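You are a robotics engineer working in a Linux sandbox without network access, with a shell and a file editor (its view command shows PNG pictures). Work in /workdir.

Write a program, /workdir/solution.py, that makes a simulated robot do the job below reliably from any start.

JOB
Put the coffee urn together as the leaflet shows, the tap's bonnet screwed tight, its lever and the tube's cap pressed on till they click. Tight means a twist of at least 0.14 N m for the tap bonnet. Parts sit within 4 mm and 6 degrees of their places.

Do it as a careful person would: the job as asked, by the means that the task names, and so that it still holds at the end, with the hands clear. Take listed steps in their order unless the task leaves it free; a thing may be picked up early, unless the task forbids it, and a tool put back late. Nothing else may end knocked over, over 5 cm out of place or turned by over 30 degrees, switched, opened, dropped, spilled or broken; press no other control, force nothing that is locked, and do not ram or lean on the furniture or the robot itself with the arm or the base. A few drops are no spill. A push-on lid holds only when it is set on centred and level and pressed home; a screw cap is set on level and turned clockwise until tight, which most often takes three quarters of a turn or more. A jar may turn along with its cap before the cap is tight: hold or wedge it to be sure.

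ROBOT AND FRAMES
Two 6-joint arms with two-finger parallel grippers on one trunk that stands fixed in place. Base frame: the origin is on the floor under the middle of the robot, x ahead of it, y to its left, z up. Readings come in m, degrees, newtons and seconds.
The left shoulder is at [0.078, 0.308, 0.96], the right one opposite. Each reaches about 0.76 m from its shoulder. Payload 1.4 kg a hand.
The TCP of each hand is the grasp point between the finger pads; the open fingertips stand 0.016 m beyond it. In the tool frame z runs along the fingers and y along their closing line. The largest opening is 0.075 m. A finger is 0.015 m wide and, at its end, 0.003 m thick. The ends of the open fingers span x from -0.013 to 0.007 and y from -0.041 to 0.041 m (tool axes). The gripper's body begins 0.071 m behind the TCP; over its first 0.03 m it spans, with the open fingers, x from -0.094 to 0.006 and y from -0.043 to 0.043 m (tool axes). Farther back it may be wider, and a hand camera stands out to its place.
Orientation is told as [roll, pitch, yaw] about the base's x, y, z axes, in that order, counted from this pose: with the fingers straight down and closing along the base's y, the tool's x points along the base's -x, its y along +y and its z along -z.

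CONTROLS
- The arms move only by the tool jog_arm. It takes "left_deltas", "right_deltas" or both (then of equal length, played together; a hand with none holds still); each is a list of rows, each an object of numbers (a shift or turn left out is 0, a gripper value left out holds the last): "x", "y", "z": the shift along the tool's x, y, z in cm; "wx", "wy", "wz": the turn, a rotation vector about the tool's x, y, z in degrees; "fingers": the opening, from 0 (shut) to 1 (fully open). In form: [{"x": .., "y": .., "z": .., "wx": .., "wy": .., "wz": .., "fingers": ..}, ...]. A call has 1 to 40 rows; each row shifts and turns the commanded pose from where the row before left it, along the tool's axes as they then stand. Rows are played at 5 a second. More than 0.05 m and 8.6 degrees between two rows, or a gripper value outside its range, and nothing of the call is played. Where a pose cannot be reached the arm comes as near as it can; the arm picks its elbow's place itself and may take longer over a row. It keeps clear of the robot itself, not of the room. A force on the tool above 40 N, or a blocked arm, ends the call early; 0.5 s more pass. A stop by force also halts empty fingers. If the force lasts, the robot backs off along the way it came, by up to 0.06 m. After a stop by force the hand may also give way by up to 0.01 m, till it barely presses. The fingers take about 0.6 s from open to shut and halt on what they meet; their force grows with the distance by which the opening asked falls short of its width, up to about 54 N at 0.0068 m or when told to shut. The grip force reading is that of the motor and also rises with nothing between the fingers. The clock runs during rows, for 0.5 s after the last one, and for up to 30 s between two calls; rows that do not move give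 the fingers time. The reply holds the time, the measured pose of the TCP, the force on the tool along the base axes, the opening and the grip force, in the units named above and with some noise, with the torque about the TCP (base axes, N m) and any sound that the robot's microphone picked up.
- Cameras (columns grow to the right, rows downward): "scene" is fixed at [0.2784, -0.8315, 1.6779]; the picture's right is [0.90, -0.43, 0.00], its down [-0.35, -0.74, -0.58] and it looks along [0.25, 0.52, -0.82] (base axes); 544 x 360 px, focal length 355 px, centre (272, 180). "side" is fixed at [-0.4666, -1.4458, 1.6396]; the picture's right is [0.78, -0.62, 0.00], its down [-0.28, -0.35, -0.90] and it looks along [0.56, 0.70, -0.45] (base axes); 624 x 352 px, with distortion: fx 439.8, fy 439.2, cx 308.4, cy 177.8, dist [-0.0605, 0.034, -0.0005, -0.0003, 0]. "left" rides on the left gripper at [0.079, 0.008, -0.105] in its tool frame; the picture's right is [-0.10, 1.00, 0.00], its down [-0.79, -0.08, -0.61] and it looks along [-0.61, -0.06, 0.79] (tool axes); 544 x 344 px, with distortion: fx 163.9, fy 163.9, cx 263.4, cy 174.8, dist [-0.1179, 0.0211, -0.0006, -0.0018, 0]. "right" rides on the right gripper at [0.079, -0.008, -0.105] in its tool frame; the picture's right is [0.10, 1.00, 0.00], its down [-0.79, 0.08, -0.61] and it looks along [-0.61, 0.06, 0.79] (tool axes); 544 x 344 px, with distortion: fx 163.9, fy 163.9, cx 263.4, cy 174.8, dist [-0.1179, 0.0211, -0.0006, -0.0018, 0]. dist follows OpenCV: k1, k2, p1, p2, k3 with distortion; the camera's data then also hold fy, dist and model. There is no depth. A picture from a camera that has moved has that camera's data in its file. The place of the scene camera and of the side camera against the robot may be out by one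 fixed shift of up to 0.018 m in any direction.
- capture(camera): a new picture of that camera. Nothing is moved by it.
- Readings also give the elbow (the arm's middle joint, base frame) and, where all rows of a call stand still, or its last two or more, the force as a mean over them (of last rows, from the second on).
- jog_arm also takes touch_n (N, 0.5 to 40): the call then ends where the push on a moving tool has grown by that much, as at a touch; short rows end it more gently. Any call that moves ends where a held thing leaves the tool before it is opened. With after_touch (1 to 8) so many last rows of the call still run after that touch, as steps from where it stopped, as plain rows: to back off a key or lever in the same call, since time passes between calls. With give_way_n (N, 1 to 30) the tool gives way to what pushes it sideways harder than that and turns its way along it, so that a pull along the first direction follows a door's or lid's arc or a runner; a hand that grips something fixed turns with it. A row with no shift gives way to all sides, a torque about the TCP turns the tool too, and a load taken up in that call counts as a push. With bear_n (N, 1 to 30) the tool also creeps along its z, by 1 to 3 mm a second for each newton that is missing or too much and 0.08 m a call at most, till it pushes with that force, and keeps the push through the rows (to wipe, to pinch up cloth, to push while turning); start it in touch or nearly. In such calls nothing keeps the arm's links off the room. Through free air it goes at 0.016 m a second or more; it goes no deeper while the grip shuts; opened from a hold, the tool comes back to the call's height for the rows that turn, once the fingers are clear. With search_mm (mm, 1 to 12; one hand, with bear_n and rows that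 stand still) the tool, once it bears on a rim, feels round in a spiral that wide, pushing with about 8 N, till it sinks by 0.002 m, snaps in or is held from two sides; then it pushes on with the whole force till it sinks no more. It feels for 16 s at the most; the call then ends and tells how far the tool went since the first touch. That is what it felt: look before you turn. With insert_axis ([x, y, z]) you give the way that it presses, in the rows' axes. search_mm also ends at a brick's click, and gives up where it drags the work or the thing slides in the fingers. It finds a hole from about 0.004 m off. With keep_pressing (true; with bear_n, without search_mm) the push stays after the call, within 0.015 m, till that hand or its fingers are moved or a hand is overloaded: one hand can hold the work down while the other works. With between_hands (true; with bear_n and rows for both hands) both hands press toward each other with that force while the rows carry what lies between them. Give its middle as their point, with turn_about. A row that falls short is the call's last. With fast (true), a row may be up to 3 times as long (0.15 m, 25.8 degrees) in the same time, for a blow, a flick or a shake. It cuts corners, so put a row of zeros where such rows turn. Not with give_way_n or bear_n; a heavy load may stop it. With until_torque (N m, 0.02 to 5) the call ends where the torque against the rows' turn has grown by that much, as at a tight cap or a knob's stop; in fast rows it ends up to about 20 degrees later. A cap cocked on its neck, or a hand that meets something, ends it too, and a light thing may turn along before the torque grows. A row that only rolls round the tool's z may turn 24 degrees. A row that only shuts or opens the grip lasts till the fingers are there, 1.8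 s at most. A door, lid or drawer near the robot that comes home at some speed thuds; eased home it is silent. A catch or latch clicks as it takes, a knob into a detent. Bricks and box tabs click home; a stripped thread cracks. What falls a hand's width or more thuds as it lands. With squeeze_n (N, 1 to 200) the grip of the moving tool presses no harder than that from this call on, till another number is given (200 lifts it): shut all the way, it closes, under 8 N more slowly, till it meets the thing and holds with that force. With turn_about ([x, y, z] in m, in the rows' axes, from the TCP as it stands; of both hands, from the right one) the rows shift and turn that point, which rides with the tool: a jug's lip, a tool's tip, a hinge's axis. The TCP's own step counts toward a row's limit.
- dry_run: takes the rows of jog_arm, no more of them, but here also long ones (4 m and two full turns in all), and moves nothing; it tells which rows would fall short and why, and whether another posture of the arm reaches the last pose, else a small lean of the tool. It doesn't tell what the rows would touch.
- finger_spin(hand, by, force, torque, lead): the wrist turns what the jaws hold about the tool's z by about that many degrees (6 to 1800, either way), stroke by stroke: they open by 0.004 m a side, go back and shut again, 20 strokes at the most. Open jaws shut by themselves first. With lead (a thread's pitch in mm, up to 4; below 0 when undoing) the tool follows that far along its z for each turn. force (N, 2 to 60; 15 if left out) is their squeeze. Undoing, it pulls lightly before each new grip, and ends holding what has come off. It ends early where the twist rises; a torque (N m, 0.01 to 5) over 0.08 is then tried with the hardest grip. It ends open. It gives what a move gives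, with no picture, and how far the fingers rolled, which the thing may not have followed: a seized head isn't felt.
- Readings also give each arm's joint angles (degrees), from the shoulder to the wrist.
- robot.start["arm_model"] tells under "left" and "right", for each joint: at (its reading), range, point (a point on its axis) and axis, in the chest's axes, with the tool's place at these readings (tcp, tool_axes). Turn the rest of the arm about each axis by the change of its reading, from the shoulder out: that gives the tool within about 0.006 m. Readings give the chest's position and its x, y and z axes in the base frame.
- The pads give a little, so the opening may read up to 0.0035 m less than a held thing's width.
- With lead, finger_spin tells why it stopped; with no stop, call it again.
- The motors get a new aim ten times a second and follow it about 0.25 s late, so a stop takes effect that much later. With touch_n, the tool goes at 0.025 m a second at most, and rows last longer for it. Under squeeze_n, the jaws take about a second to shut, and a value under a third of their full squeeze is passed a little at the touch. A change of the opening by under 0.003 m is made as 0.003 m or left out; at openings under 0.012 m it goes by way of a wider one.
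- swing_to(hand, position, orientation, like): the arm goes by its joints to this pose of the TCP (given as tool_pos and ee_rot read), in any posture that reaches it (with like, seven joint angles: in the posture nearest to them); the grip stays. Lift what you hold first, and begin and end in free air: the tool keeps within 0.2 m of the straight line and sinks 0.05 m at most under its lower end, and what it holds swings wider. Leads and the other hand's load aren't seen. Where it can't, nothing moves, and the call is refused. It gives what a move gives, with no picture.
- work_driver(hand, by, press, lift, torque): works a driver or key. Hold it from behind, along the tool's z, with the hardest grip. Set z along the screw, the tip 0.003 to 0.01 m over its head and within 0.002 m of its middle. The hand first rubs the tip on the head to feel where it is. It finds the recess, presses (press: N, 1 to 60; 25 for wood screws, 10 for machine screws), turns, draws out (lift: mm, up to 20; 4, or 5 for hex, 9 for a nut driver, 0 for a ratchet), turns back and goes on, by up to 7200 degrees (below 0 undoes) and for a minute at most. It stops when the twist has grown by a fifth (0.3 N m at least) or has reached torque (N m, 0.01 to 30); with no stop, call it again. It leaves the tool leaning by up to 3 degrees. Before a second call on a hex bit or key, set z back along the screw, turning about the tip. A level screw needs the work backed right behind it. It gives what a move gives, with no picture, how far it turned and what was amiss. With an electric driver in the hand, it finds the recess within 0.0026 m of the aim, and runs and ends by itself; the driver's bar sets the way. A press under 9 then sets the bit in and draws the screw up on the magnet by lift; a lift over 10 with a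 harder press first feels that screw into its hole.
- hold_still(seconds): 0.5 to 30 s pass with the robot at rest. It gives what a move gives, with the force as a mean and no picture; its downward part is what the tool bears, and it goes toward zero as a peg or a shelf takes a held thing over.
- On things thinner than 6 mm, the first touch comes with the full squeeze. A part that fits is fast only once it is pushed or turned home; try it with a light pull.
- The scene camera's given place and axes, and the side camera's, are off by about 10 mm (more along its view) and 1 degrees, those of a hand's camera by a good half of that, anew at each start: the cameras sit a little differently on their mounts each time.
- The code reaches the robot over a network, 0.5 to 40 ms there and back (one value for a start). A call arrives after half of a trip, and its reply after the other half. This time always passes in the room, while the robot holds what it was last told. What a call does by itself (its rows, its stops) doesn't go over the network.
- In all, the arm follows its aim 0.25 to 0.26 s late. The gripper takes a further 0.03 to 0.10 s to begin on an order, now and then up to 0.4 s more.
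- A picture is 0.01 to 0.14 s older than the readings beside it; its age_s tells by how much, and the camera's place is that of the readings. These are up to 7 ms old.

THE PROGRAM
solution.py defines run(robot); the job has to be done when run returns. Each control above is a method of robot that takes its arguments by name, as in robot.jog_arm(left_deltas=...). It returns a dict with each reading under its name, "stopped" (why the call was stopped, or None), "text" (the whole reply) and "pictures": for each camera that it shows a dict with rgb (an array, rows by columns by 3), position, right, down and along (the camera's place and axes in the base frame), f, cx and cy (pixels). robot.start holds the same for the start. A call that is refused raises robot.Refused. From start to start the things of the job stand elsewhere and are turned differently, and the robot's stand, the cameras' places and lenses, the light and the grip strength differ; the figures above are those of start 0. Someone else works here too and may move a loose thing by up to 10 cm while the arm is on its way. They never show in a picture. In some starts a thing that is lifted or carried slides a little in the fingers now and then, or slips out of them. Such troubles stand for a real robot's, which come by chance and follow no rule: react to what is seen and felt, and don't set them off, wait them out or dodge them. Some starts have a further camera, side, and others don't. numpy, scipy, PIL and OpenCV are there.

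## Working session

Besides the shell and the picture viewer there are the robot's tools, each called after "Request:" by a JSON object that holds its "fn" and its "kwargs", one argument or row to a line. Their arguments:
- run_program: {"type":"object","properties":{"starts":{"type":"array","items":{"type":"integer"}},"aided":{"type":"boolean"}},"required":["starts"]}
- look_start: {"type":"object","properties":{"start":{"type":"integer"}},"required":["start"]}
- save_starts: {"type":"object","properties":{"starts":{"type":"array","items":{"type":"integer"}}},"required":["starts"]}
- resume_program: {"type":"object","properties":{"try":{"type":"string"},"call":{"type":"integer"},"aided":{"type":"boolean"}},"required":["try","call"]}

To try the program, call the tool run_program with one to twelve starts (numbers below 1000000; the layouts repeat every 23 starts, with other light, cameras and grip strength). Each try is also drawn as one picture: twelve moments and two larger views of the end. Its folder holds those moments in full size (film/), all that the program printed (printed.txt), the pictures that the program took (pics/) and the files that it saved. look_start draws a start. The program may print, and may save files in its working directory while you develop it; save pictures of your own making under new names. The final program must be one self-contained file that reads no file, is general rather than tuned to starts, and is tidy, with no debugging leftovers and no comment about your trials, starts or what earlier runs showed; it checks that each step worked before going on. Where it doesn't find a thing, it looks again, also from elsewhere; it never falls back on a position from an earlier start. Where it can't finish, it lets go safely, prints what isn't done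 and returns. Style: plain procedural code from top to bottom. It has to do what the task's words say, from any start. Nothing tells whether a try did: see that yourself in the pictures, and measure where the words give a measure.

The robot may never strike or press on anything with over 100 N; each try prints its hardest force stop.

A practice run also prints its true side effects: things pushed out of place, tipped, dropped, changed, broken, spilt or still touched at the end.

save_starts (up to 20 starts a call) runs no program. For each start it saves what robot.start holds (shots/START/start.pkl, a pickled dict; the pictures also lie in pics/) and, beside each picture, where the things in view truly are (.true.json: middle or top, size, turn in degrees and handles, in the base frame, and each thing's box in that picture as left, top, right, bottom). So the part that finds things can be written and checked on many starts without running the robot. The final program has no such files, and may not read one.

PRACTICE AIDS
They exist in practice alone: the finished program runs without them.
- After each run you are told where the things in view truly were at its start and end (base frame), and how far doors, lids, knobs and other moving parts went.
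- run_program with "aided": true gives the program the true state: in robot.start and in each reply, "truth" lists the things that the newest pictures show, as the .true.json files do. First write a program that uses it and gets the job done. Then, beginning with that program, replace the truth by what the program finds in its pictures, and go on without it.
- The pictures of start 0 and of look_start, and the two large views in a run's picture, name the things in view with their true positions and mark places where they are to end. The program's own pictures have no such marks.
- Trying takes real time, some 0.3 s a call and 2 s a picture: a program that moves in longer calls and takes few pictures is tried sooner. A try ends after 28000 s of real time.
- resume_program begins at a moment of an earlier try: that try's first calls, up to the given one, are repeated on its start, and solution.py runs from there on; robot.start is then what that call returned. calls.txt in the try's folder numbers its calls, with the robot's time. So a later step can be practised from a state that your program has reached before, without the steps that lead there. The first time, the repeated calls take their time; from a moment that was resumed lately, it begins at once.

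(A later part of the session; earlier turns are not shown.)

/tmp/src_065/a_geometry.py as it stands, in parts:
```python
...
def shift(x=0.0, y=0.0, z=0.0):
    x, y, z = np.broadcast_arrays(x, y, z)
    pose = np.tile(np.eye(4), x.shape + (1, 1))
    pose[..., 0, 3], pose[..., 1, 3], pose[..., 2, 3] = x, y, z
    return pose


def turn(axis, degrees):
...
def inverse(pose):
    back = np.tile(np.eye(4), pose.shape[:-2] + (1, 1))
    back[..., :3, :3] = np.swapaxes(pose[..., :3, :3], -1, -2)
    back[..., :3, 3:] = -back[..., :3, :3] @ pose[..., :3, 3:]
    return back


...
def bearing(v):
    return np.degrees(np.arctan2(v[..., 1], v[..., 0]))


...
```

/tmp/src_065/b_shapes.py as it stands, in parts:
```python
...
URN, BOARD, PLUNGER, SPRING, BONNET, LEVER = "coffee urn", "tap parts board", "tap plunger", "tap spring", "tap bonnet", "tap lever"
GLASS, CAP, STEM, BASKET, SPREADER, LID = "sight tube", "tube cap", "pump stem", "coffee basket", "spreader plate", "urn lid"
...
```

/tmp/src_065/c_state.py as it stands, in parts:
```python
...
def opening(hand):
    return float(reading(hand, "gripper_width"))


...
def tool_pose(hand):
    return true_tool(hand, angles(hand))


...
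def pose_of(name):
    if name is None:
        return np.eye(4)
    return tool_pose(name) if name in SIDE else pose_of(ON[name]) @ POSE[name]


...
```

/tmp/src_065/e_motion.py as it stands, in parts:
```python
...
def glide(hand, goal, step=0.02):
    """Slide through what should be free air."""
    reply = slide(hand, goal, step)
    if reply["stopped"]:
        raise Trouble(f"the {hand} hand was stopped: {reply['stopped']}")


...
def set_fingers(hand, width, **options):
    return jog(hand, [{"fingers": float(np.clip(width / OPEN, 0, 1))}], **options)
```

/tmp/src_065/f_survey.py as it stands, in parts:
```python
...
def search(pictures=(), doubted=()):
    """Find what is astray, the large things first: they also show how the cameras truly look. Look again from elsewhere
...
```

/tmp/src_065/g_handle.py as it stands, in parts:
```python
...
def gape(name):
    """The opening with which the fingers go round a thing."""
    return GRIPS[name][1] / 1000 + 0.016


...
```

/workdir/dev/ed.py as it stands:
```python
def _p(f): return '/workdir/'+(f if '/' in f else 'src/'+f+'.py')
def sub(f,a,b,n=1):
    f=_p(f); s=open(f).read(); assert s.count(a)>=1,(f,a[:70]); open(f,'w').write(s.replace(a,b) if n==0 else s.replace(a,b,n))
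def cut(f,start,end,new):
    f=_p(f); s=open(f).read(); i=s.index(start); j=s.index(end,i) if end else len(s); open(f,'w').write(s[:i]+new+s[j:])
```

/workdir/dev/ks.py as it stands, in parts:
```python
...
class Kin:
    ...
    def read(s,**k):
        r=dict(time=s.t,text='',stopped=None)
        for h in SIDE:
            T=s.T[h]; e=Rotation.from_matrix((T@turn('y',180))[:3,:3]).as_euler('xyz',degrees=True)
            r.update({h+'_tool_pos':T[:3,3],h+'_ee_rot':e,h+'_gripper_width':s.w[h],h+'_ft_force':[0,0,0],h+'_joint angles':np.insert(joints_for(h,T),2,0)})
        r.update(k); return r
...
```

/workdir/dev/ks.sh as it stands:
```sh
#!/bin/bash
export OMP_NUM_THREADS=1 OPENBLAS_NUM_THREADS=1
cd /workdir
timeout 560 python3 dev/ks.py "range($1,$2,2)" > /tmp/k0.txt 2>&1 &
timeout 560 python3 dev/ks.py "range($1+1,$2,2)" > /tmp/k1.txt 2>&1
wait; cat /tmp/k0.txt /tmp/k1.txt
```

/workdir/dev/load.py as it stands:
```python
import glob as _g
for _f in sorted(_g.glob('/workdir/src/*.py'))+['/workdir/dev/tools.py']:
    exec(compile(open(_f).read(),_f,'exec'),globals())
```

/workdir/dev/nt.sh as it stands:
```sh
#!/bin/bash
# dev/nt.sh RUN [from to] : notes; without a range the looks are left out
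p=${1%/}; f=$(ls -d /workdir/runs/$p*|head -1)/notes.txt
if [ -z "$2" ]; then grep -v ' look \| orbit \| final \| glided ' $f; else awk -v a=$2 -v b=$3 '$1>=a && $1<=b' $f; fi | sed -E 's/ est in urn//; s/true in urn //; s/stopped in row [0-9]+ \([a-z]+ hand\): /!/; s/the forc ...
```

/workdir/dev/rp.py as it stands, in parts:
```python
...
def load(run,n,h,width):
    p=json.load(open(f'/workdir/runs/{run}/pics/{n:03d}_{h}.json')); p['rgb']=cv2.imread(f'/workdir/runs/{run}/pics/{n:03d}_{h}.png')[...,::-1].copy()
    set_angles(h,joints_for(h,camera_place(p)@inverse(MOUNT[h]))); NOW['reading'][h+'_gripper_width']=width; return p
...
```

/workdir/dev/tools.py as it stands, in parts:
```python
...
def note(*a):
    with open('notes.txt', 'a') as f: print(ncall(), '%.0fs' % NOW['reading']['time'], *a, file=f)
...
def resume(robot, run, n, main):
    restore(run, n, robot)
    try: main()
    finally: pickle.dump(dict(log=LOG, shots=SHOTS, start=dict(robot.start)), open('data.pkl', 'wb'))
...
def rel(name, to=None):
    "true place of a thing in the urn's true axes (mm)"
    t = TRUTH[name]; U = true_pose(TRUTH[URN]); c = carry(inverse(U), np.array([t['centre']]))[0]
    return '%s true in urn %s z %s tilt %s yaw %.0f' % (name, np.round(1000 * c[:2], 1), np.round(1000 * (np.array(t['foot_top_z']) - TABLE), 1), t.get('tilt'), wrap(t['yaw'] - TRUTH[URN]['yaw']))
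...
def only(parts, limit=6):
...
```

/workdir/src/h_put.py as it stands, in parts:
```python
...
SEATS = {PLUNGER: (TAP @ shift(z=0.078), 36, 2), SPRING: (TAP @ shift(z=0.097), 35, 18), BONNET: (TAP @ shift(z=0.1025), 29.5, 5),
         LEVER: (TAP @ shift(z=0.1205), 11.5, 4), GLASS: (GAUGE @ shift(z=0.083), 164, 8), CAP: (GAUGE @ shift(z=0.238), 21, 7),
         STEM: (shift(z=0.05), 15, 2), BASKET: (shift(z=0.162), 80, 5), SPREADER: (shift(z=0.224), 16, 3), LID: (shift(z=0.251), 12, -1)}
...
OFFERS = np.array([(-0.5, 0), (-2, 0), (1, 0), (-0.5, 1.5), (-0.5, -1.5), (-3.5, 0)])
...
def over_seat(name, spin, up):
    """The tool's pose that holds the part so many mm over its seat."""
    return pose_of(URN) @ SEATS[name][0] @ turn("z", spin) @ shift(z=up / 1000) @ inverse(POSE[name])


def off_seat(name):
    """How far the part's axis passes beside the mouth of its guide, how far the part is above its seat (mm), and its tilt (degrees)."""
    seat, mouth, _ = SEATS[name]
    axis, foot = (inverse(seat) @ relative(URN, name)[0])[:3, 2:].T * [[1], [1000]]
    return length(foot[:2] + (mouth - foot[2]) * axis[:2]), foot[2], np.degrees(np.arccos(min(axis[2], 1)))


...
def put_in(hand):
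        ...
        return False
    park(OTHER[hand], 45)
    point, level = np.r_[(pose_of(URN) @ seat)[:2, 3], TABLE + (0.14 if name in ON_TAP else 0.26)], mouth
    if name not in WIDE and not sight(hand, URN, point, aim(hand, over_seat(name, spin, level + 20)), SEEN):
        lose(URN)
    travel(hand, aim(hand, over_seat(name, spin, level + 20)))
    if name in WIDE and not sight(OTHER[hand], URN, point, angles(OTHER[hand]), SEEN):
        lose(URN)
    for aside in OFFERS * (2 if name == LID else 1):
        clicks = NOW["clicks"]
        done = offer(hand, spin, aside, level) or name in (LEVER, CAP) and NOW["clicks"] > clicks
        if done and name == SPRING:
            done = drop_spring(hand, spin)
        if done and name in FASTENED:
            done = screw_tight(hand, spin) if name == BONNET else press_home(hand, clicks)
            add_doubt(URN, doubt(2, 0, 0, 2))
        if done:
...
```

```bash
cd /workdir && cat > solution.py <<'E'
exec(open('/workdir/dev/load.py').read())
def run(robot):
    import os, re
    s = int(re.search(r'start(\d+)', os.getcwd())[1])
    resume(robot, '065_start%d' % s, {430: 122, 420: 140, 428: 249, 152: 248}[s], only([SPRING], 3))
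E
```

```text
(no output)
```

Request:
{"fn": "resume_program", "kwargs": {
  "try": "065_start430",
  "call": 122,
  "aided": true
}}

```text
start 430: the program ran to its end; ended at 251 s after 34 calls; force stops 0; side effects: none; picture: runs/066_start430/film.png
truly, at the start (base frame, m): coffee urn middle [0.63, -0.061, 0.87], turned -88.0 degrees; tap plunger middle [0.431, 0.322, 0.789], turned -98.0 degrees; tap spring middle [0.423, 0.268, 0.77], turned -98.0 degrees; sight tube middle [0.406, 0.154, 0.831], turned -98.0 degrees; pump stem middle [0.456, -0.338, 0.835], turned 176.0 degrees; coffee basket middle [0.583, -0.345, 0.775], turned 0.0 degrees; spreader plate middle [0.473, -0.579, 0.748], turned 16.0 degrees; urn lid middle [0.66, 0.272, 0.764], turned -104.0 degrees; tap bonnet middle [0.405, -0.037, 0.749], turned 164.0 degrees; tap lever middle [0.414, 0.21, 0.788], turned -98.0 degrees; tube cap middle [0.379, -0.206, 0.752], turned -132.0 degrees; tap parts board middle [0.418, 0.238, 0.756], turned -98.0 degrees
truly, at the end (base frame, m): coffee urn middle [0.517, -0.013, 0.87], turned -119.0 degrees; tap plunger middle [0.41, 0.048, 0.845], turned -139.0 degrees; tap spring middle [0.409, 0.047, 0.844], turned -65.0 degrees; sight tube middle [0.406, 0.154, 0.831], turned -98.0 degrees; pump stem middle [0.456, -0.338, 0.835], turned 176.0 degrees; coffee basket middle [0.583, -0.345, 0.775], turned 0.0 degrees; spreader plate middle [0.473, -0.579, 0.748], turned 16.0 degrees; urn lid middle [0.66, 0.272, 0.764], turned -104.0 degrees; tap bonnet middle [0.405, -0.037, 0.749], turned 164.0 degrees; tap lever middle [0.414, 0.21, 0.788], turned -98.0 degrees; tube cap middle [0.379, -0.206, 0.752], turned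 -132.0 degrees; tap parts board middle [0.418, 0.238, 0.756], turned -98.0 degrees
left []
```

Request:
{"fn": "resume_program", "kwargs": {
  "try": "065_start420",
  "call": 140,
  "aided": true
}}

```text
start 420: the program ran to its end; ended at 279 s after 34 calls; force stops 0; side effects: none; picture: runs/067_start420/film.png
truly, at the start (base frame, m): coffee urn middle [0.701, -0.04, 0.87], turned -166.0 degrees; tap plunger middle [0.44, 0.278, 0.789], turned -99.0 degrees; tap spring middle [0.432, 0.223, 0.77], turned -99.0 degrees; sight tube middle [0.414, 0.11, 0.831], turned -99.0 degrees; pump stem middle [0.447, -0.232, 0.835], turned -171.0 degrees; coffee basket middle [0.626, -0.325, 0.775], turned -179.0 degrees; spreader plate middle [0.467, -0.529, 0.748], turned 26.0 degrees; urn lid middle [0.666, 0.293, 0.764], turned -86.0 degrees; tap bonnet middle [0.475, -0.133, 0.749], turned -70.0 degrees; tap lever middle [0.423, 0.166, 0.788], turned -99.0 degrees; tube cap middle [0.418, -0.043, 0.752], turned 118.0 degrees; tap parts board middle [0.427, 0.194, 0.756], turned -99.0 degrees
truly, at the end (base frame, m): coffee urn middle [0.55, -0.002, 0.87], turned -162.0 degrees; tap plunger middle [0.511, 0.115, 0.845], turned -112.0 degrees; tap spring middle [0.512, 0.115, 0.844], turned -93.0 degrees; sight tube middle [0.414, 0.11, 0.831], turned -99.0 degrees; pump stem middle [0.447, -0.232, 0.835], turned -171.0 degrees; coffee basket middle [0.626, -0.325, 0.775], turned -179.0 degrees; spreader plate middle [0.467, -0.529, 0.748], turned 26.0 degrees; urn lid middle [0.666, 0.293, 0.764], turned -86.0 degrees; tap bonnet middle [0.459, -0.361, 0.749], turned -100.0 degrees; tap lever middle [0.423, 0.166, 0.788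], turned -99.0 degrees; tube cap middle [0.418, -0.043, 0.752], turned 118.0 degrees; tap parts board middle [0.427, 0.194, 0.756], turned -99.0 degrees
left []
```

```bash
cd /workdir && for r in 066 067; do W=150 dev/nt.sh $r; tail -8 runs/$r*/calls.txt | cut -c1-200; done
```

```text
137 231s TAKEN left pitch 30  spring [261.4 -198.5 57.3] tilt 0.1 | [259.8 -199.3] z [56. 72.] tilt 0 yaw 26 F [0.4, 0.2, -0.5] w 15.5 
148 243s aligned  spring up 29 est 0.9 0.3 true 0.5 -0.9 tilt 0 pitch 30
149 244s lowered left -1.1  spring [166.5 0.4 113.9] tilt 0.2 | [166.3 0.4] z [113. 129.] tilt 0 yaw 55 F [1.0, -0.2, 0.8] w 15.5 
155 251s LET GO  spring [165.5 0.3 115.2] tilt 0.2 | [165.4 -0.1] z [96. 112.] tilt 0 yaw 54
149 244.2 s jog_arm
150 244.2 s capture
151 245.4 s jog_arm
152 246.4 s jog_arm
153 249.1 s jog_arm
154 250.0 s jog_arm
155 251.3 s jog_arm
156 251.3 s capture
155 259s TAKEN left pitch 35  spring [293.4 43. 56.6] tilt 0.2 | [293.6 43.3] z [55. 71.] tilt 0 yaw 63 F [0.2, -0.2, -1.7] w 15.8 
166 271s aligned  spring up 31 est 0.1 -0.1 true 0.8 0.5 tilt 0 pitch 35
167 272s lowered left -0.5  spring [165.7 0.3 114.5] tilt 0.1 | [164.9 -0. ] z [113. 129.] tilt 0 yaw 70 F [-0.7, 0.4, 0.3] w 15.8 
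173 279s LET GO  spring [165.1 0.1 114.9] tilt 0.2 | [164.9 -0. ] z [96. 112.] tilt 0 yaw 69
167 272.1 s jog_arm
168 272.1 s capture
169 273.3 s jog_arm
170 274.2 s jog_arm
171 276.5 s jog_arm
172 277.5 s jog_arm
173 278.8 s jog_arm
174 278.8 s capture
```

```bash
cd /workdir && cat > solution.py <<'E'
exec(open('/workdir/dev/load.py').read())
def run(robot):
    import os, re
    global offer, OFFERS
    s = int(re.search(r'start(\d+)', os.getcwd())[1])
    plain = offer
    def sweep(hand, spin, aside, level):
        global offer, OFFERS
        res = []
        for a in [(-0.5,0),(-1.5,0),(0.5,0),(-2.5,0),(1.5,0),(-3.5,0),(-0.5,1.5),(-0.5,-1.5),(2.5,0)]:
            ok = plain(hand, spin, np.array(a, float), level)
            res.append('%s%s' % (a, '+' if ok else '-'))
            glide(hand, shift(z=(level + 20 - off_seat(SPRING)[1]) / 1000) @ tool_pose(hand), 0.006)
        print(' '.join(res))
        offer = plain
        return plain(hand, spin, aside, level)
    offer = sweep
    resume(robot, '065_start%d' % s, {430: 122, 420: 140, 428: 249, 152: 248}[s], only([SPRING], 3))
E
```

```text
(no output)
```

Request:
{"fn": "resume_program", "kwargs": {
  "try": "065_start430",
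  "call": 122,
  "aided": true
}}

```text
start 430: the program ran to its end; ended at 333 s after 127 calls; force stops 0; side effects: none; picture: runs/068_start430/film.png
truly, at the start (base frame, m): coffee urn middle [0.63, -0.061, 0.87], turned -88.0 degrees; tap plunger middle [0.431, 0.322, 0.789], turned -98.0 degrees; tap spring middle [0.423, 0.268, 0.77], turned -98.0 degrees; sight tube middle [0.406, 0.154, 0.831], turned -98.0 degrees; pump stem middle [0.456, -0.338, 0.835], turned 176.0 degrees; coffee basket middle [0.583, -0.345, 0.775], turned 0.0 degrees; spreader plate middle [0.473, -0.579, 0.748], turned 16.0 degrees; urn lid middle [0.66, 0.272, 0.764], turned -104.0 degrees; tap bonnet middle [0.405, -0.037, 0.749], turned 164.0 degrees; tap lever middle [0.414, 0.21, 0.788], turned -98.0 degrees; tube cap middle [0.379, -0.206, 0.752], turned -132.0 degrees; tap parts board middle [0.418, 0.238, 0.756], turned -98.0 degrees
truly, at the end (base frame, m): coffee urn middle [0.517, -0.013, 0.87], turned -119.0 degrees; tap plunger middle [0.41, 0.047, 0.845], turned -141.0 degrees; tap spring middle [0.409, 0.046, 0.844], turned -72.0 degrees; sight tube middle [0.406, 0.154, 0.831], turned -98.0 degrees; pump stem middle [0.456, -0.338, 0.835], turned 176.0 degrees; coffee basket middle [0.583, -0.345, 0.775], turned 0.0 degrees; spreader plate middle [0.473, -0.579, 0.748], turned 16.0 degrees; urn lid middle [0.66, 0.272, 0.764], turned -104.0 degrees; tap bonnet middle [0.405, -0.037, 0.749], turned 164.0 degrees; tap lever middle [0.414, 0.21, 0.788], turned -98.0 degrees; tube cap middle [0.379, -0.206, 0.752], turned -132.0 degrees; tap parts board middle [0.418, 0.238, 0.756], turned -98.0 degrees
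(-0.5, 0)+ (-1.5, 0)+ (0.5, 0)- (-2.5, 0)+ (1.5, 0)- (-3.5, 0)+ (-0.5, 1.5)+ (-0.5, -1.5)+ (2.5, 0)-
left []
```

Request:
{"fn": "resume_program", "kwargs": {
  "try": "065_start420",
  "call": 140,
  "aided": true
}}

```text
start 420: the program ran to its end; ended at 360 s after 127 calls; force stops 0; side effects: none; picture: runs/069_start420/film.png
truly, at the start (base frame, m): coffee urn middle [0.701, -0.04, 0.87], turned -166.0 degrees; tap plunger middle [0.44, 0.278, 0.789], turned -99.0 degrees; tap spring middle [0.432, 0.223, 0.77], turned -99.0 degrees; sight tube middle [0.414, 0.11, 0.831], turned -99.0 degrees; pump stem middle [0.447, -0.232, 0.835], turned -171.0 degrees; coffee basket middle [0.626, -0.325, 0.775], turned -179.0 degrees; spreader plate middle [0.467, -0.529, 0.748], turned 26.0 degrees; urn lid middle [0.666, 0.293, 0.764], turned -86.0 degrees; tap bonnet middle [0.475, -0.133, 0.749], turned -70.0 degrees; tap lever middle [0.423, 0.166, 0.788], turned -99.0 degrees; tube cap middle [0.418, -0.043, 0.752], turned 118.0 degrees; tap parts board middle [0.427, 0.194, 0.756], turned -99.0 degrees
truly, at the end (base frame, m): coffee urn middle [0.55, -0.002, 0.87], turned -162.0 degrees; tap plunger middle [0.511, 0.115, 0.845], turned -110.0 degrees; tap spring middle [0.51, 0.115, 0.844], turned -89.0 degrees; sight tube middle [0.414, 0.11, 0.831], turned -99.0 degrees; pump stem middle [0.447, -0.232, 0.835], turned -171.0 degrees; coffee basket middle [0.626, -0.325, 0.775], turned -179.0 degrees; spreader plate middle [0.467, -0.529, 0.748], turned 26.0 degrees; urn lid middle [0.666, 0.293, 0.764], turned -86.0 degrees; tap bonnet middle [0.459, -0.361, 0.749], turned -100.0 degrees; tap lever middle [0.423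, 0.166, 0.788], turned -99.0 degrees; tube cap middle [0.418, -0.043, 0.752], turned 118.0 degrees; tap parts board middle [0.427, 0.194, 0.756], turned -99.0 degrees
(-0.5, 0)+ (-1.5, 0)+ (0.5, 0)- (-2.5, 0)- (1.5, 0)- (-3.5, 0)+ (-0.5, 1.5)+ (-0.5, -1.5)+ (2.5, 0)-
left []
```

Request:
{"fn": "resume_program", "kwargs": {
  "try": "065_start152",
  "call": 248,
  "aided": true
}}

```text
start 152: the program ran to its end; ended at 527 s after 125 calls; force stops 0; side effects: none; picture: runs/070_start152/film.png
truly, at the start (base frame, m): coffee urn middle [0.745, 0.12, 0.87], turned 10.0 degrees; tap plunger middle [0.482, 0.38, 0.789], turned -90.0 degrees; tap spring middle [0.482, 0.325, 0.77], turned -90.0 degrees; sight tube middle [0.483, 0.21, 0.831], turned -90.0 degrees; pump stem middle [0.477, -0.176, 0.835], turned -147.0 degrees; coffee basket middle [0.676, -0.229, 0.775], turned -71.0 degrees; spreader plate middle [0.452, -0.347, 0.748], turned -86.0 degrees; urn lid middle [0.738, 0.436, 0.764], turned -30.0 degrees; tap bonnet middle [0.451, 0.107, 0.749], turned 116.0 degrees; tap lever middle [0.483, 0.267, 0.788], turned -90.0 degrees; tube cap middle [0.421, 0.032, 0.752], turned -72.0 degrees; tap parts board middle [0.482, 0.295, 0.756], turned -90.0 degrees
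truly, at the end (base frame, m): coffee urn middle [0.475, -0.035, 0.87], turned -94.0 degrees; tap plunger middle [0.352, -0.028, 0.845], turned -149.0 degrees; tap spring middle [0.353, -0.027, 0.844], turned -111.0 degrees; sight tube middle [0.483, 0.21, 0.831], turned -90.0 degrees; pump stem middle [0.587, -0.434, 0.835], turned -177.0 degrees; coffee basket middle [0.676, -0.229, 0.775], turned -71.0 degrees; spreader plate middle [0.452, -0.347, 0.748], turned -86.0 degrees; urn lid middle [0.738, 0.436, 0.764], turned -30.0 degrees; tap bonnet middle [0.581, 0.405, 0.749], turned 136.0 degrees; tap lever middle [0.483, 0.267, 0.788], turned -90.0 degrees; tube cap middle [0.58, 0.325, 0.752], turned -33.0 degrees; tap parts board middle [0.482, 0.295, 0.756], turned -90.0 degrees
(-0.5, 0)+ (-1.5, 0)+ (0.5, 0)- (-2.5, 0)+ (1.5, 0)- (-3.5, 0)+ (-0.5, 1.5)+ (-0.5, -1.5)- (2.5, 0)-
left []
```

```bash
cd /workdir && for r in 068 069 070; do W=120 dev/nt.sh $r | sed 's/yaw.*//'; done
```

```text
137 231s TAKEN left pitch 30  spring [261.1 -199.2 57.1] tilt 0.3 | [259.8 -199.3] z [56. 72.] tilt 0 
148 243s aligned  spring up 29 est 0.6 0.4 true 1.3 -1.6 tilt 0 pitch 30
149 245s lowered left -0.1  spring [166.1 0.3 114.9] tilt 0.0 | [165.4 -0.1] z [114. 130.] tilt 0 
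159 253s aligned  spring up 29 est -1.5 -0.1 true -0.8 -0.6 tilt 0 pitch 30
160 254s lowered left -1.9  spring [166.2 -1.2 113.1] tilt 0.3 | [165.9 -1. ] z [112. 128.] tilt 0 
179 270s aligned  spring up 28 est -2.2 0.1 true -1.4 0.1 tilt 2 pitch 30
180 272s lowered left 1.2  spring [167.3 -1.3 116.2] tilt 0.0 | [167.2 -1.4] z [115. 132.] tilt 2 
199 288s aligned  spring up 29 est -3.8 -0.3 true -2.2 -0.5 tilt 3 pitch 30
200 289s lowered left -0.5  spring [167.9 -0.7 114.5] tilt 0.5 | [167.6 -0. ] z [113. 130.] tilt 3 
210 298s aligned  spring up 27 est -0.1 1.8 true -0.6 0.8 tilt 3 pitch 30
211 299s lowered left -1.1  spring [164.8 -1.2 114. ] tilt 0.1 | [164.1 -2. ] z [113. 130.] tilt 3 
221 308s aligned  spring up 28 est -0.7 -1.5 true -0.9 -2.0 tilt 3 pitch 30
222 309s lowered left -0.2  spring [166.1 1.9 114.9] tilt 0.3 | [165.8 1.2] z [114. 131.] tilt 3 
241 325s aligned  spring up 29 est -0.8 0.7 true -1.4 0.1 tilt 6 pitch 30
242 326s lowered left -0.4  spring [165.2 1.8 114.6] tilt 0.2 | [164.9 0.8] z [113. 131.] tilt 6 
248 333s LET GO  spring [165.6 -0.3 115.7] tilt 0.1 | [164.9 0.8] z [96. 112.] tilt 0 
155 259s TAKEN left pitch 35  spring [293.1 41.8 57.2] tilt 0.1 | [292.3 42.7] z [56. 72.] tilt 0 
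166 270s aligned  spring up 27 est -0.5 -0.7 true 0.6 1.3 tilt 0 pitch 35
167 272s lowered left 0.5  spring [165.3 0.4 115.5] tilt 0.2 | [164.9 -0. ] z [114. 130.] tilt 0 
177 280s aligned  spring up 29 est -0.1 -0.5 true 0.9 0.4 tilt 1 pitch 35
178 282s lowered left -0.1  spring [166.8 1.6 114.9] tilt 0.1 | [166.4 1.6] z [113. 130.] tilt 1 
215 313s aligned  spring up 30 est -2.2 -0.6 true -2.2 0.2 tilt 10 pitch 35
217 315s lowered left 1.2  spring [164.8 0.4 116.3] tilt 0.4 | [164.9 -0. ] z [114. 133.] tilt 9 
227 323s aligned  spring up 27 est -1.3 1.8 true -1.7 1.5 tilt 7 pitch 35
228 325s lowered left 0.6  spring [166. -0.8 115.6] tilt 0.2 | [166.4 -1.6] z [113. 132.] tilt 7 
238 333s aligned  spring up 28 est -0.3 -1.3 true 0.4 -0.9 tilt 6 pitch 35
239 334s lowered left 0.3  spring [164.3 1.3 115.3] tilt 0.1 | [163.3 1.6] z [113. 131.] tilt 6 
258 351s aligned  spring up 27 est 0.2 0.3 true 0.9 0.4 tilt 10 pitch 35
260 353s lowered left 0.1  spring [164.2 0.2 115.2] tilt 0.3 | [164.9 -0. ] z [113. 132.] tilt 9 
266 360s LET GO  spring [166. 1.8 114.4] tilt 0.4 | [165.5 1.9] z [96. 112.] tilt 0 
263 428s TAKEN left pitch 35  spring [57.3 -358.8 56.3] tilt 0.3 | [59.9 -358.6] z [56. 72.] tilt 0 
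274 442s aligned  spring up 27 est -0.4 0.6 true 0.0 0.0 tilt 0 pitch 35
275 443s lowered left 1.0  spring [165.2 -0.3 116. ] tilt 0.2 | [164.1 0.5] z [115. 131.] tilt 0 
285 452s aligned  spring up 28 est -1.1 -0.0 true 0.0 0.0 tilt 1 pitch 35
286 453s lowered left 1.5  spring [166. -0.5 116.5] tilt 0.1 | [165.1 0.6] z [116. 132.] tilt 0 
305 468s aligned  spring up 29 est -2.1 -0.8 true -1.4 0.0 tilt 2 pitch 35
306 470s lowered left 0.1  spring [166.6 -1.3 115.1] tilt 0.1 | [166.2 -0.3] z [114. 131.] tilt 2 
325 485s aligned  spring up 28 est -3.6 -1.0 true -2.1 0.7 tilt 4 pitch 35
326 486s lowered left 0.6  spring [167.1 -1.6 115.6] tilt 0.4 | [167.2 -0.3] z [114. 132.] tilt 4 
336 495s aligned  spring up 29 est -0.5 0.5 true -0.7 0.7 tilt 3 pitch 35
337 496s lowered left 0.0  spring [164.7 -1.3 115. ] tilt 0.1 | [164.2 -0.5] z [114. 131.] tilt 3 
365 519s aligned  spring up 29 est -0.4 -0.4 true 0.0 0.0 tilt 7 pitch 35
366 521s lowered left 0.3  spring [165.1 0.5 115.3] tilt 0.1 | [165. 1.6] z [114. 132.] tilt 7 
372 527s LET GO  spring [166.2 -0.6 115.1] tilt 0.1 | [164.1 0.5] z [96. 112.] tilt 0 
```

```bash
cd /workdir && cat > /tmp/e.py <<'E'
exec(open('/workdir/dev/ed.py').read())
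sub('h_put','for aside in OFFERS * (2 if name == LID else 1):','for aside in {LID: 2 * OFFERS, SPRING: OFFERS - (1, 0)}.get(name, OFFERS):')
E
python3 /tmp/e.py; cat > solution.py <<'E'
exec(open('/workdir/dev/load.py').read())
def run(robot):
    import os, re
    global drop_spring, holding
    s = int(re.search(r'start(\d+)', os.getcwd())[1])
    plain, hold = drop_spring, holding
    def off(hand, spin):
        global OFFERS, holding
        kept = OFFERS
        OFFERS = np.r_[[(-5.5, 0)], OFFERS]
        def holding(hand):
            note('PINCH', '%.1f' % (1000 * opening(hand)), rel(SPRING))
            return hold(hand)
        r = plain(hand, spin)
        OFFERS, holding = kept, hold
        return r
    drop_spring = off
    resume(robot, '065_start%d' % s, {430: 122, 420: 140, 428: 249, 152: 248}[s], only([SPRING], 3))
E
```

```text
(no output)
```

Request:
{"fn": "resume_program", "kwargs": {
  "try": "065_start430",
  "call": 122,
  "aided": true
}}

```text
start 430: the program ran to its end; ended at 252 s after 34 calls; force stops 0; side effects: none; picture: runs/071_start430/film.png
truly, at the start (base frame, m): coffee urn middle [0.63, -0.061, 0.87], turned -88.0 degrees; tap plunger middle [0.431, 0.322, 0.789], turned -98.0 degrees; tap spring middle [0.423, 0.268, 0.77], turned -98.0 degrees; sight tube middle [0.406, 0.154, 0.831], turned -98.0 degrees; pump stem middle [0.456, -0.338, 0.835], turned 176.0 degrees; coffee basket middle [0.583, -0.345, 0.775], turned 0.0 degrees; spreader plate middle [0.473, -0.579, 0.748], turned 16.0 degrees; urn lid middle [0.66, 0.272, 0.764], turned -104.0 degrees; tap bonnet middle [0.405, -0.037, 0.749], turned 164.0 degrees; tap lever middle [0.414, 0.21, 0.788], turned -98.0 degrees; tube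 cap middle [0.379, -0.206, 0.752], turned -132.0 degrees; tap parts board middle [0.418, 0.238, 0.756], turned -98.0 degrees
truly, at the end (base frame, m): coffee urn middle [0.517, -0.013, 0.87], turned -119.0 degrees; tap plunger middle [0.41, 0.046, 0.845], turned -139.0 degrees; tap spring middle [0.41, 0.046, 0.844], turned -65.0 degrees; sight tube middle [0.406, 0.154, 0.831], turned -98.0 degrees; pump stem middle [0.456, -0.338, 0.835], turned 176.0 degrees; coffee basket middle [0.583, -0.345, 0.775], turned 0.0 degrees; spreader plate middle [0.473, -0.579, 0.748], turned 16.0 degrees; urn lid middle [0.66, 0.272, 0.764], turned -104.0 degrees; tap bonnet middle [0.405, -0.037, 0.749], turned 164.0 degrees; tap lever middle [0.414, 0.21, 0.788], turned -98.0 degrees; tube cap middle [0.379, -0.206, 0.752], turned -132.0 degrees; tap parts board middle [0.418, 0.238, 0.756], turned -98.0 degrees
left []
```

Request:
{"fn": "resume_program", "kwargs": {
  "try": "065_start420",
  "call": 140,
  "aided": true
}}

```text
start 420: the program ran to its end; ended at 279 s after 34 calls; force stops 0; side effects: none; picture: runs/072_start420/film.png
truly, at the start (base frame, m): coffee urn middle [0.701, -0.04, 0.87], turned -166.0 degrees; tap plunger middle [0.44, 0.278, 0.789], turned -99.0 degrees; tap spring middle [0.432, 0.223, 0.77], turned -99.0 degrees; sight tube middle [0.414, 0.11, 0.831], turned -99.0 degrees; pump stem middle [0.447, -0.232, 0.835], turned -171.0 degrees; coffee basket middle [0.626, -0.325, 0.775], turned -179.0 degrees; spreader plate middle [0.467, -0.529, 0.748], turned 26.0 degrees; urn lid middle [0.666, 0.293, 0.764], turned -86.0 degrees; tap bonnet middle [0.475, -0.133, 0.749], turned -70.0 degrees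; tap lever middle [0.423, 0.166, 0.788], turned -99.0 degrees; tube cap middle [0.418, -0.043, 0.752], turned 118.0 degrees; tap parts board middle [0.427, 0.194, 0.756], turned -99.0 degrees
truly, at the end (base frame, m): coffee urn middle [0.55, -0.002, 0.87], turned -162.0 degrees; tap plunger middle [0.513, 0.114, 0.845], turned -114.0 degrees; tap spring middle [0.512, 0.114, 0.844], turned -105.0 degrees; sight tube middle [0.414, 0.11, 0.831], turned -99.0 degrees; pump stem middle [0.447, -0.232, 0.835], turned -171.0 degrees; coffee basket middle [0.626, -0.325, 0.775], turned -179.0 degrees; spreader plate middle [0.467, -0.529, 0.748], turned 26.0 degrees; urn lid middle [0.666, 0.293, 0.764], turned -86.0 degrees; tap bonnet middle [0.459, -0.361, 0.749], turned -100.0 degrees; tap lever middle [0.423, 0.166, 0.788], turned -99.0 degrees; tube cap middle [0.418, -0.043, 0.752], turned 118.0 degrees; tap parts board middle [0.427, 0.194, 0.756], turned -99.0 degrees
left []
```

```bash
cd /workdir && for r in 071 072; do W=140 dev/nt.sh $r | sed 's/yaw.*//'; done
```

```text
137 231s TAKEN left pitch 30  spring [261.1 -199. 57.6] tilt 0.3 | [259.8 -199.3] z [57. 73.] tilt 1 
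148 243s aligned  spring up 29 est -1.5 -0.1 true -1.4 0.1 tilt 2 pitch 30
149 244s lowered left -0.4  spring [166.6 -0.5 114.6] tilt 0.0 | [166.4 -1.9] z [113. 130.] tilt 2 
153 249s PINCH 7.6  spring [164.4 1.6] z [96. 113.] tilt 2 
155 252s LET GO  spring [169.6 2.3 114.8] tilt 0.2 | [164. 0.3] z [96. 112.] tilt 0 
155 259s TAKEN left pitch 35  spring [292.8 43. 57.2] tilt 0.1 | [292.6 43.6] z [56. 72.] tilt 0 
166 270s aligned  spring up 28 est -0.8 0.6 true 0.0 0.0 tilt 0 pitch 35
167 272s lowered left 0.4  spring [166.3 1.1 115.4] tilt 0.1 | [166.1 0.6] z [114. 130.] tilt 0 
171 276s PINCH 7.6  spring [163.3 1.6] z [97. 114.] tilt 4 
173 279s LET GO  spring [166.8 4.8 115.3] tilt 0.0 | [163.9 0.3] z [96. 112.] tilt 0 
```

```bash
cd /workdir && cat > solution.py <<'E'
exec(open('/workdir/dev/load.py').read())
def run(robot):
    import os, re
    global drop_spring, holding
    s = int(re.search(r'start(\d+)', os.getcwd())[1])
    plain, hold = drop_spring, holding
    def off(hand, spin):
        global OFFERS, holding
        back = turn("z", bearing(tool_pose(hand)[:, 1]) - 90)
        foot = shift(*(pose_of(URN) @ SEATS[SPRING][0] @ shift(z=0.0165))[:3, 3]) @ back
        glide(hand, foot @ shift(-0.003) @ turn("y", -14) @ inverse(foot) @ over_seat(SPRING, spin, 16.5), 0.003)
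        note('TILTED', rel(SPRING))
        set_fingers(hand, gape(SPRING))
        note('OPEN', rel(SPRING))
        set_fingers(hand, 0, squeeze_n=20)
        def holding(hand):
            note('PINCH', '%.1f' % (1000 * opening(hand)), rel(SPRING))
            return hold(hand)
        r = not holding(hand) or plain(hand, spin)
        holding = hold
        return r
    drop_spring = off
    resume(robot, '065_start%d' % s, {430: 122, 420: 140, 428: 249, 152: 248}[s], only([SPRING], 3))
E
```

```text
(no output)
```

Request:
{"fn": "resume_program", "kwargs": {
  "try": "065_start430",
  "call": 122,
  "aided": true
}}

```text
start 430: the program ran to its end; ended at 252 s after 34 calls; force stops 0; side effects: none; picture: runs/073_start430/film.png
truly, at the start (base frame, m): coffee urn middle [0.63, -0.061, 0.87], turned -88.0 degrees; tap plunger middle [0.431, 0.322, 0.789], turned -98.0 degrees; tap spring middle [0.423, 0.268, 0.77], turned -98.0 degrees; sight tube middle [0.406, 0.154, 0.831], turned -98.0 degrees; pump stem middle [0.456, -0.338, 0.835], turned 176.0 degrees; coffee basket middle [0.583, -0.345, 0.775], turned 0.0 degrees; spreader plate middle [0.473, -0.579, 0.748], turned 16.0 degrees; urn lid middle [0.66, 0.272, 0.764], turned -104.0 degrees; tap bonnet middle [0.405, -0.037, 0.749], turned 164.0 degrees; tap lever middle [0.414, 0.21, 0.788], turned -98.0 degrees; tube cap middle [0.379, -0.206, 0.752], turned -132.0 degrees; tap parts board middle [0.418, 0.238, 0.756], turned -98.0 degrees
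truly, at the end (base frame, m): coffee urn middle [0.517, -0.013, 0.87], turned -119.0 degrees; tap plunger middle [0.41, 0.047, 0.845], turned -143.0 degrees; tap spring middle [0.409, 0.047, 0.844], turned -61.0 degrees; sight tube middle [0.406, 0.154, 0.831], turned -98.0 degrees; pump stem middle [0.456, -0.338, 0.835], turned 176.0 degrees; coffee basket middle [0.583, -0.345, 0.775], turned 0.0 degrees; spreader plate middle [0.473, -0.579, 0.748], turned 16.0 degrees; urn lid middle [0.66, 0.272, 0.764], turned -104.0 degrees; tap bonnet middle [0.405, -0.037, 0.749], turned 164.0 degrees; tap lever middle [0.414, 0.21, 0.788], turned -98.0 degrees; tube cap middle [0.379, -0.206, 0.752], turned -132.0 degrees; tap parts board middle [0.418, 0.238, 0.756], turned -98.0 degrees
left []
```

```bash
cd /workdir && for r in 073; do W=140 dev/nt.sh $r | sed 's/yaw.*//'; done
```

```text
137 231s TAKEN left pitch 30  spring [261.8 -198.9 57.5] tilt 0.0 | [259.8 -199.3] z [57. 73.] tilt 0 
148 243s aligned  spring up 30 est -1.1 -0.4 true -0.4 -1.4 tilt 1 pitch 30
149 245s lowered left -1.1  spring [167.1 -0.5 113.9] tilt 0.0 | [166.3 0.4] z [113. 129.] tilt 0 
151 246s TILTED  spring [166.7 -0.5] z [111. 132.] tilt 14 
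152 247s OPEN  spring [165.4 -0.1] z [95. 113.] tilt 5 
153 250s PINCH 7.7  spring [165.4 -0.1] z [96. 113.] tilt 5 
155 252s LET GO  spring [167.3 0.1 113.4] tilt 14.2 | [165.4 -0.1] z [96. 113.] tilt 4 
```

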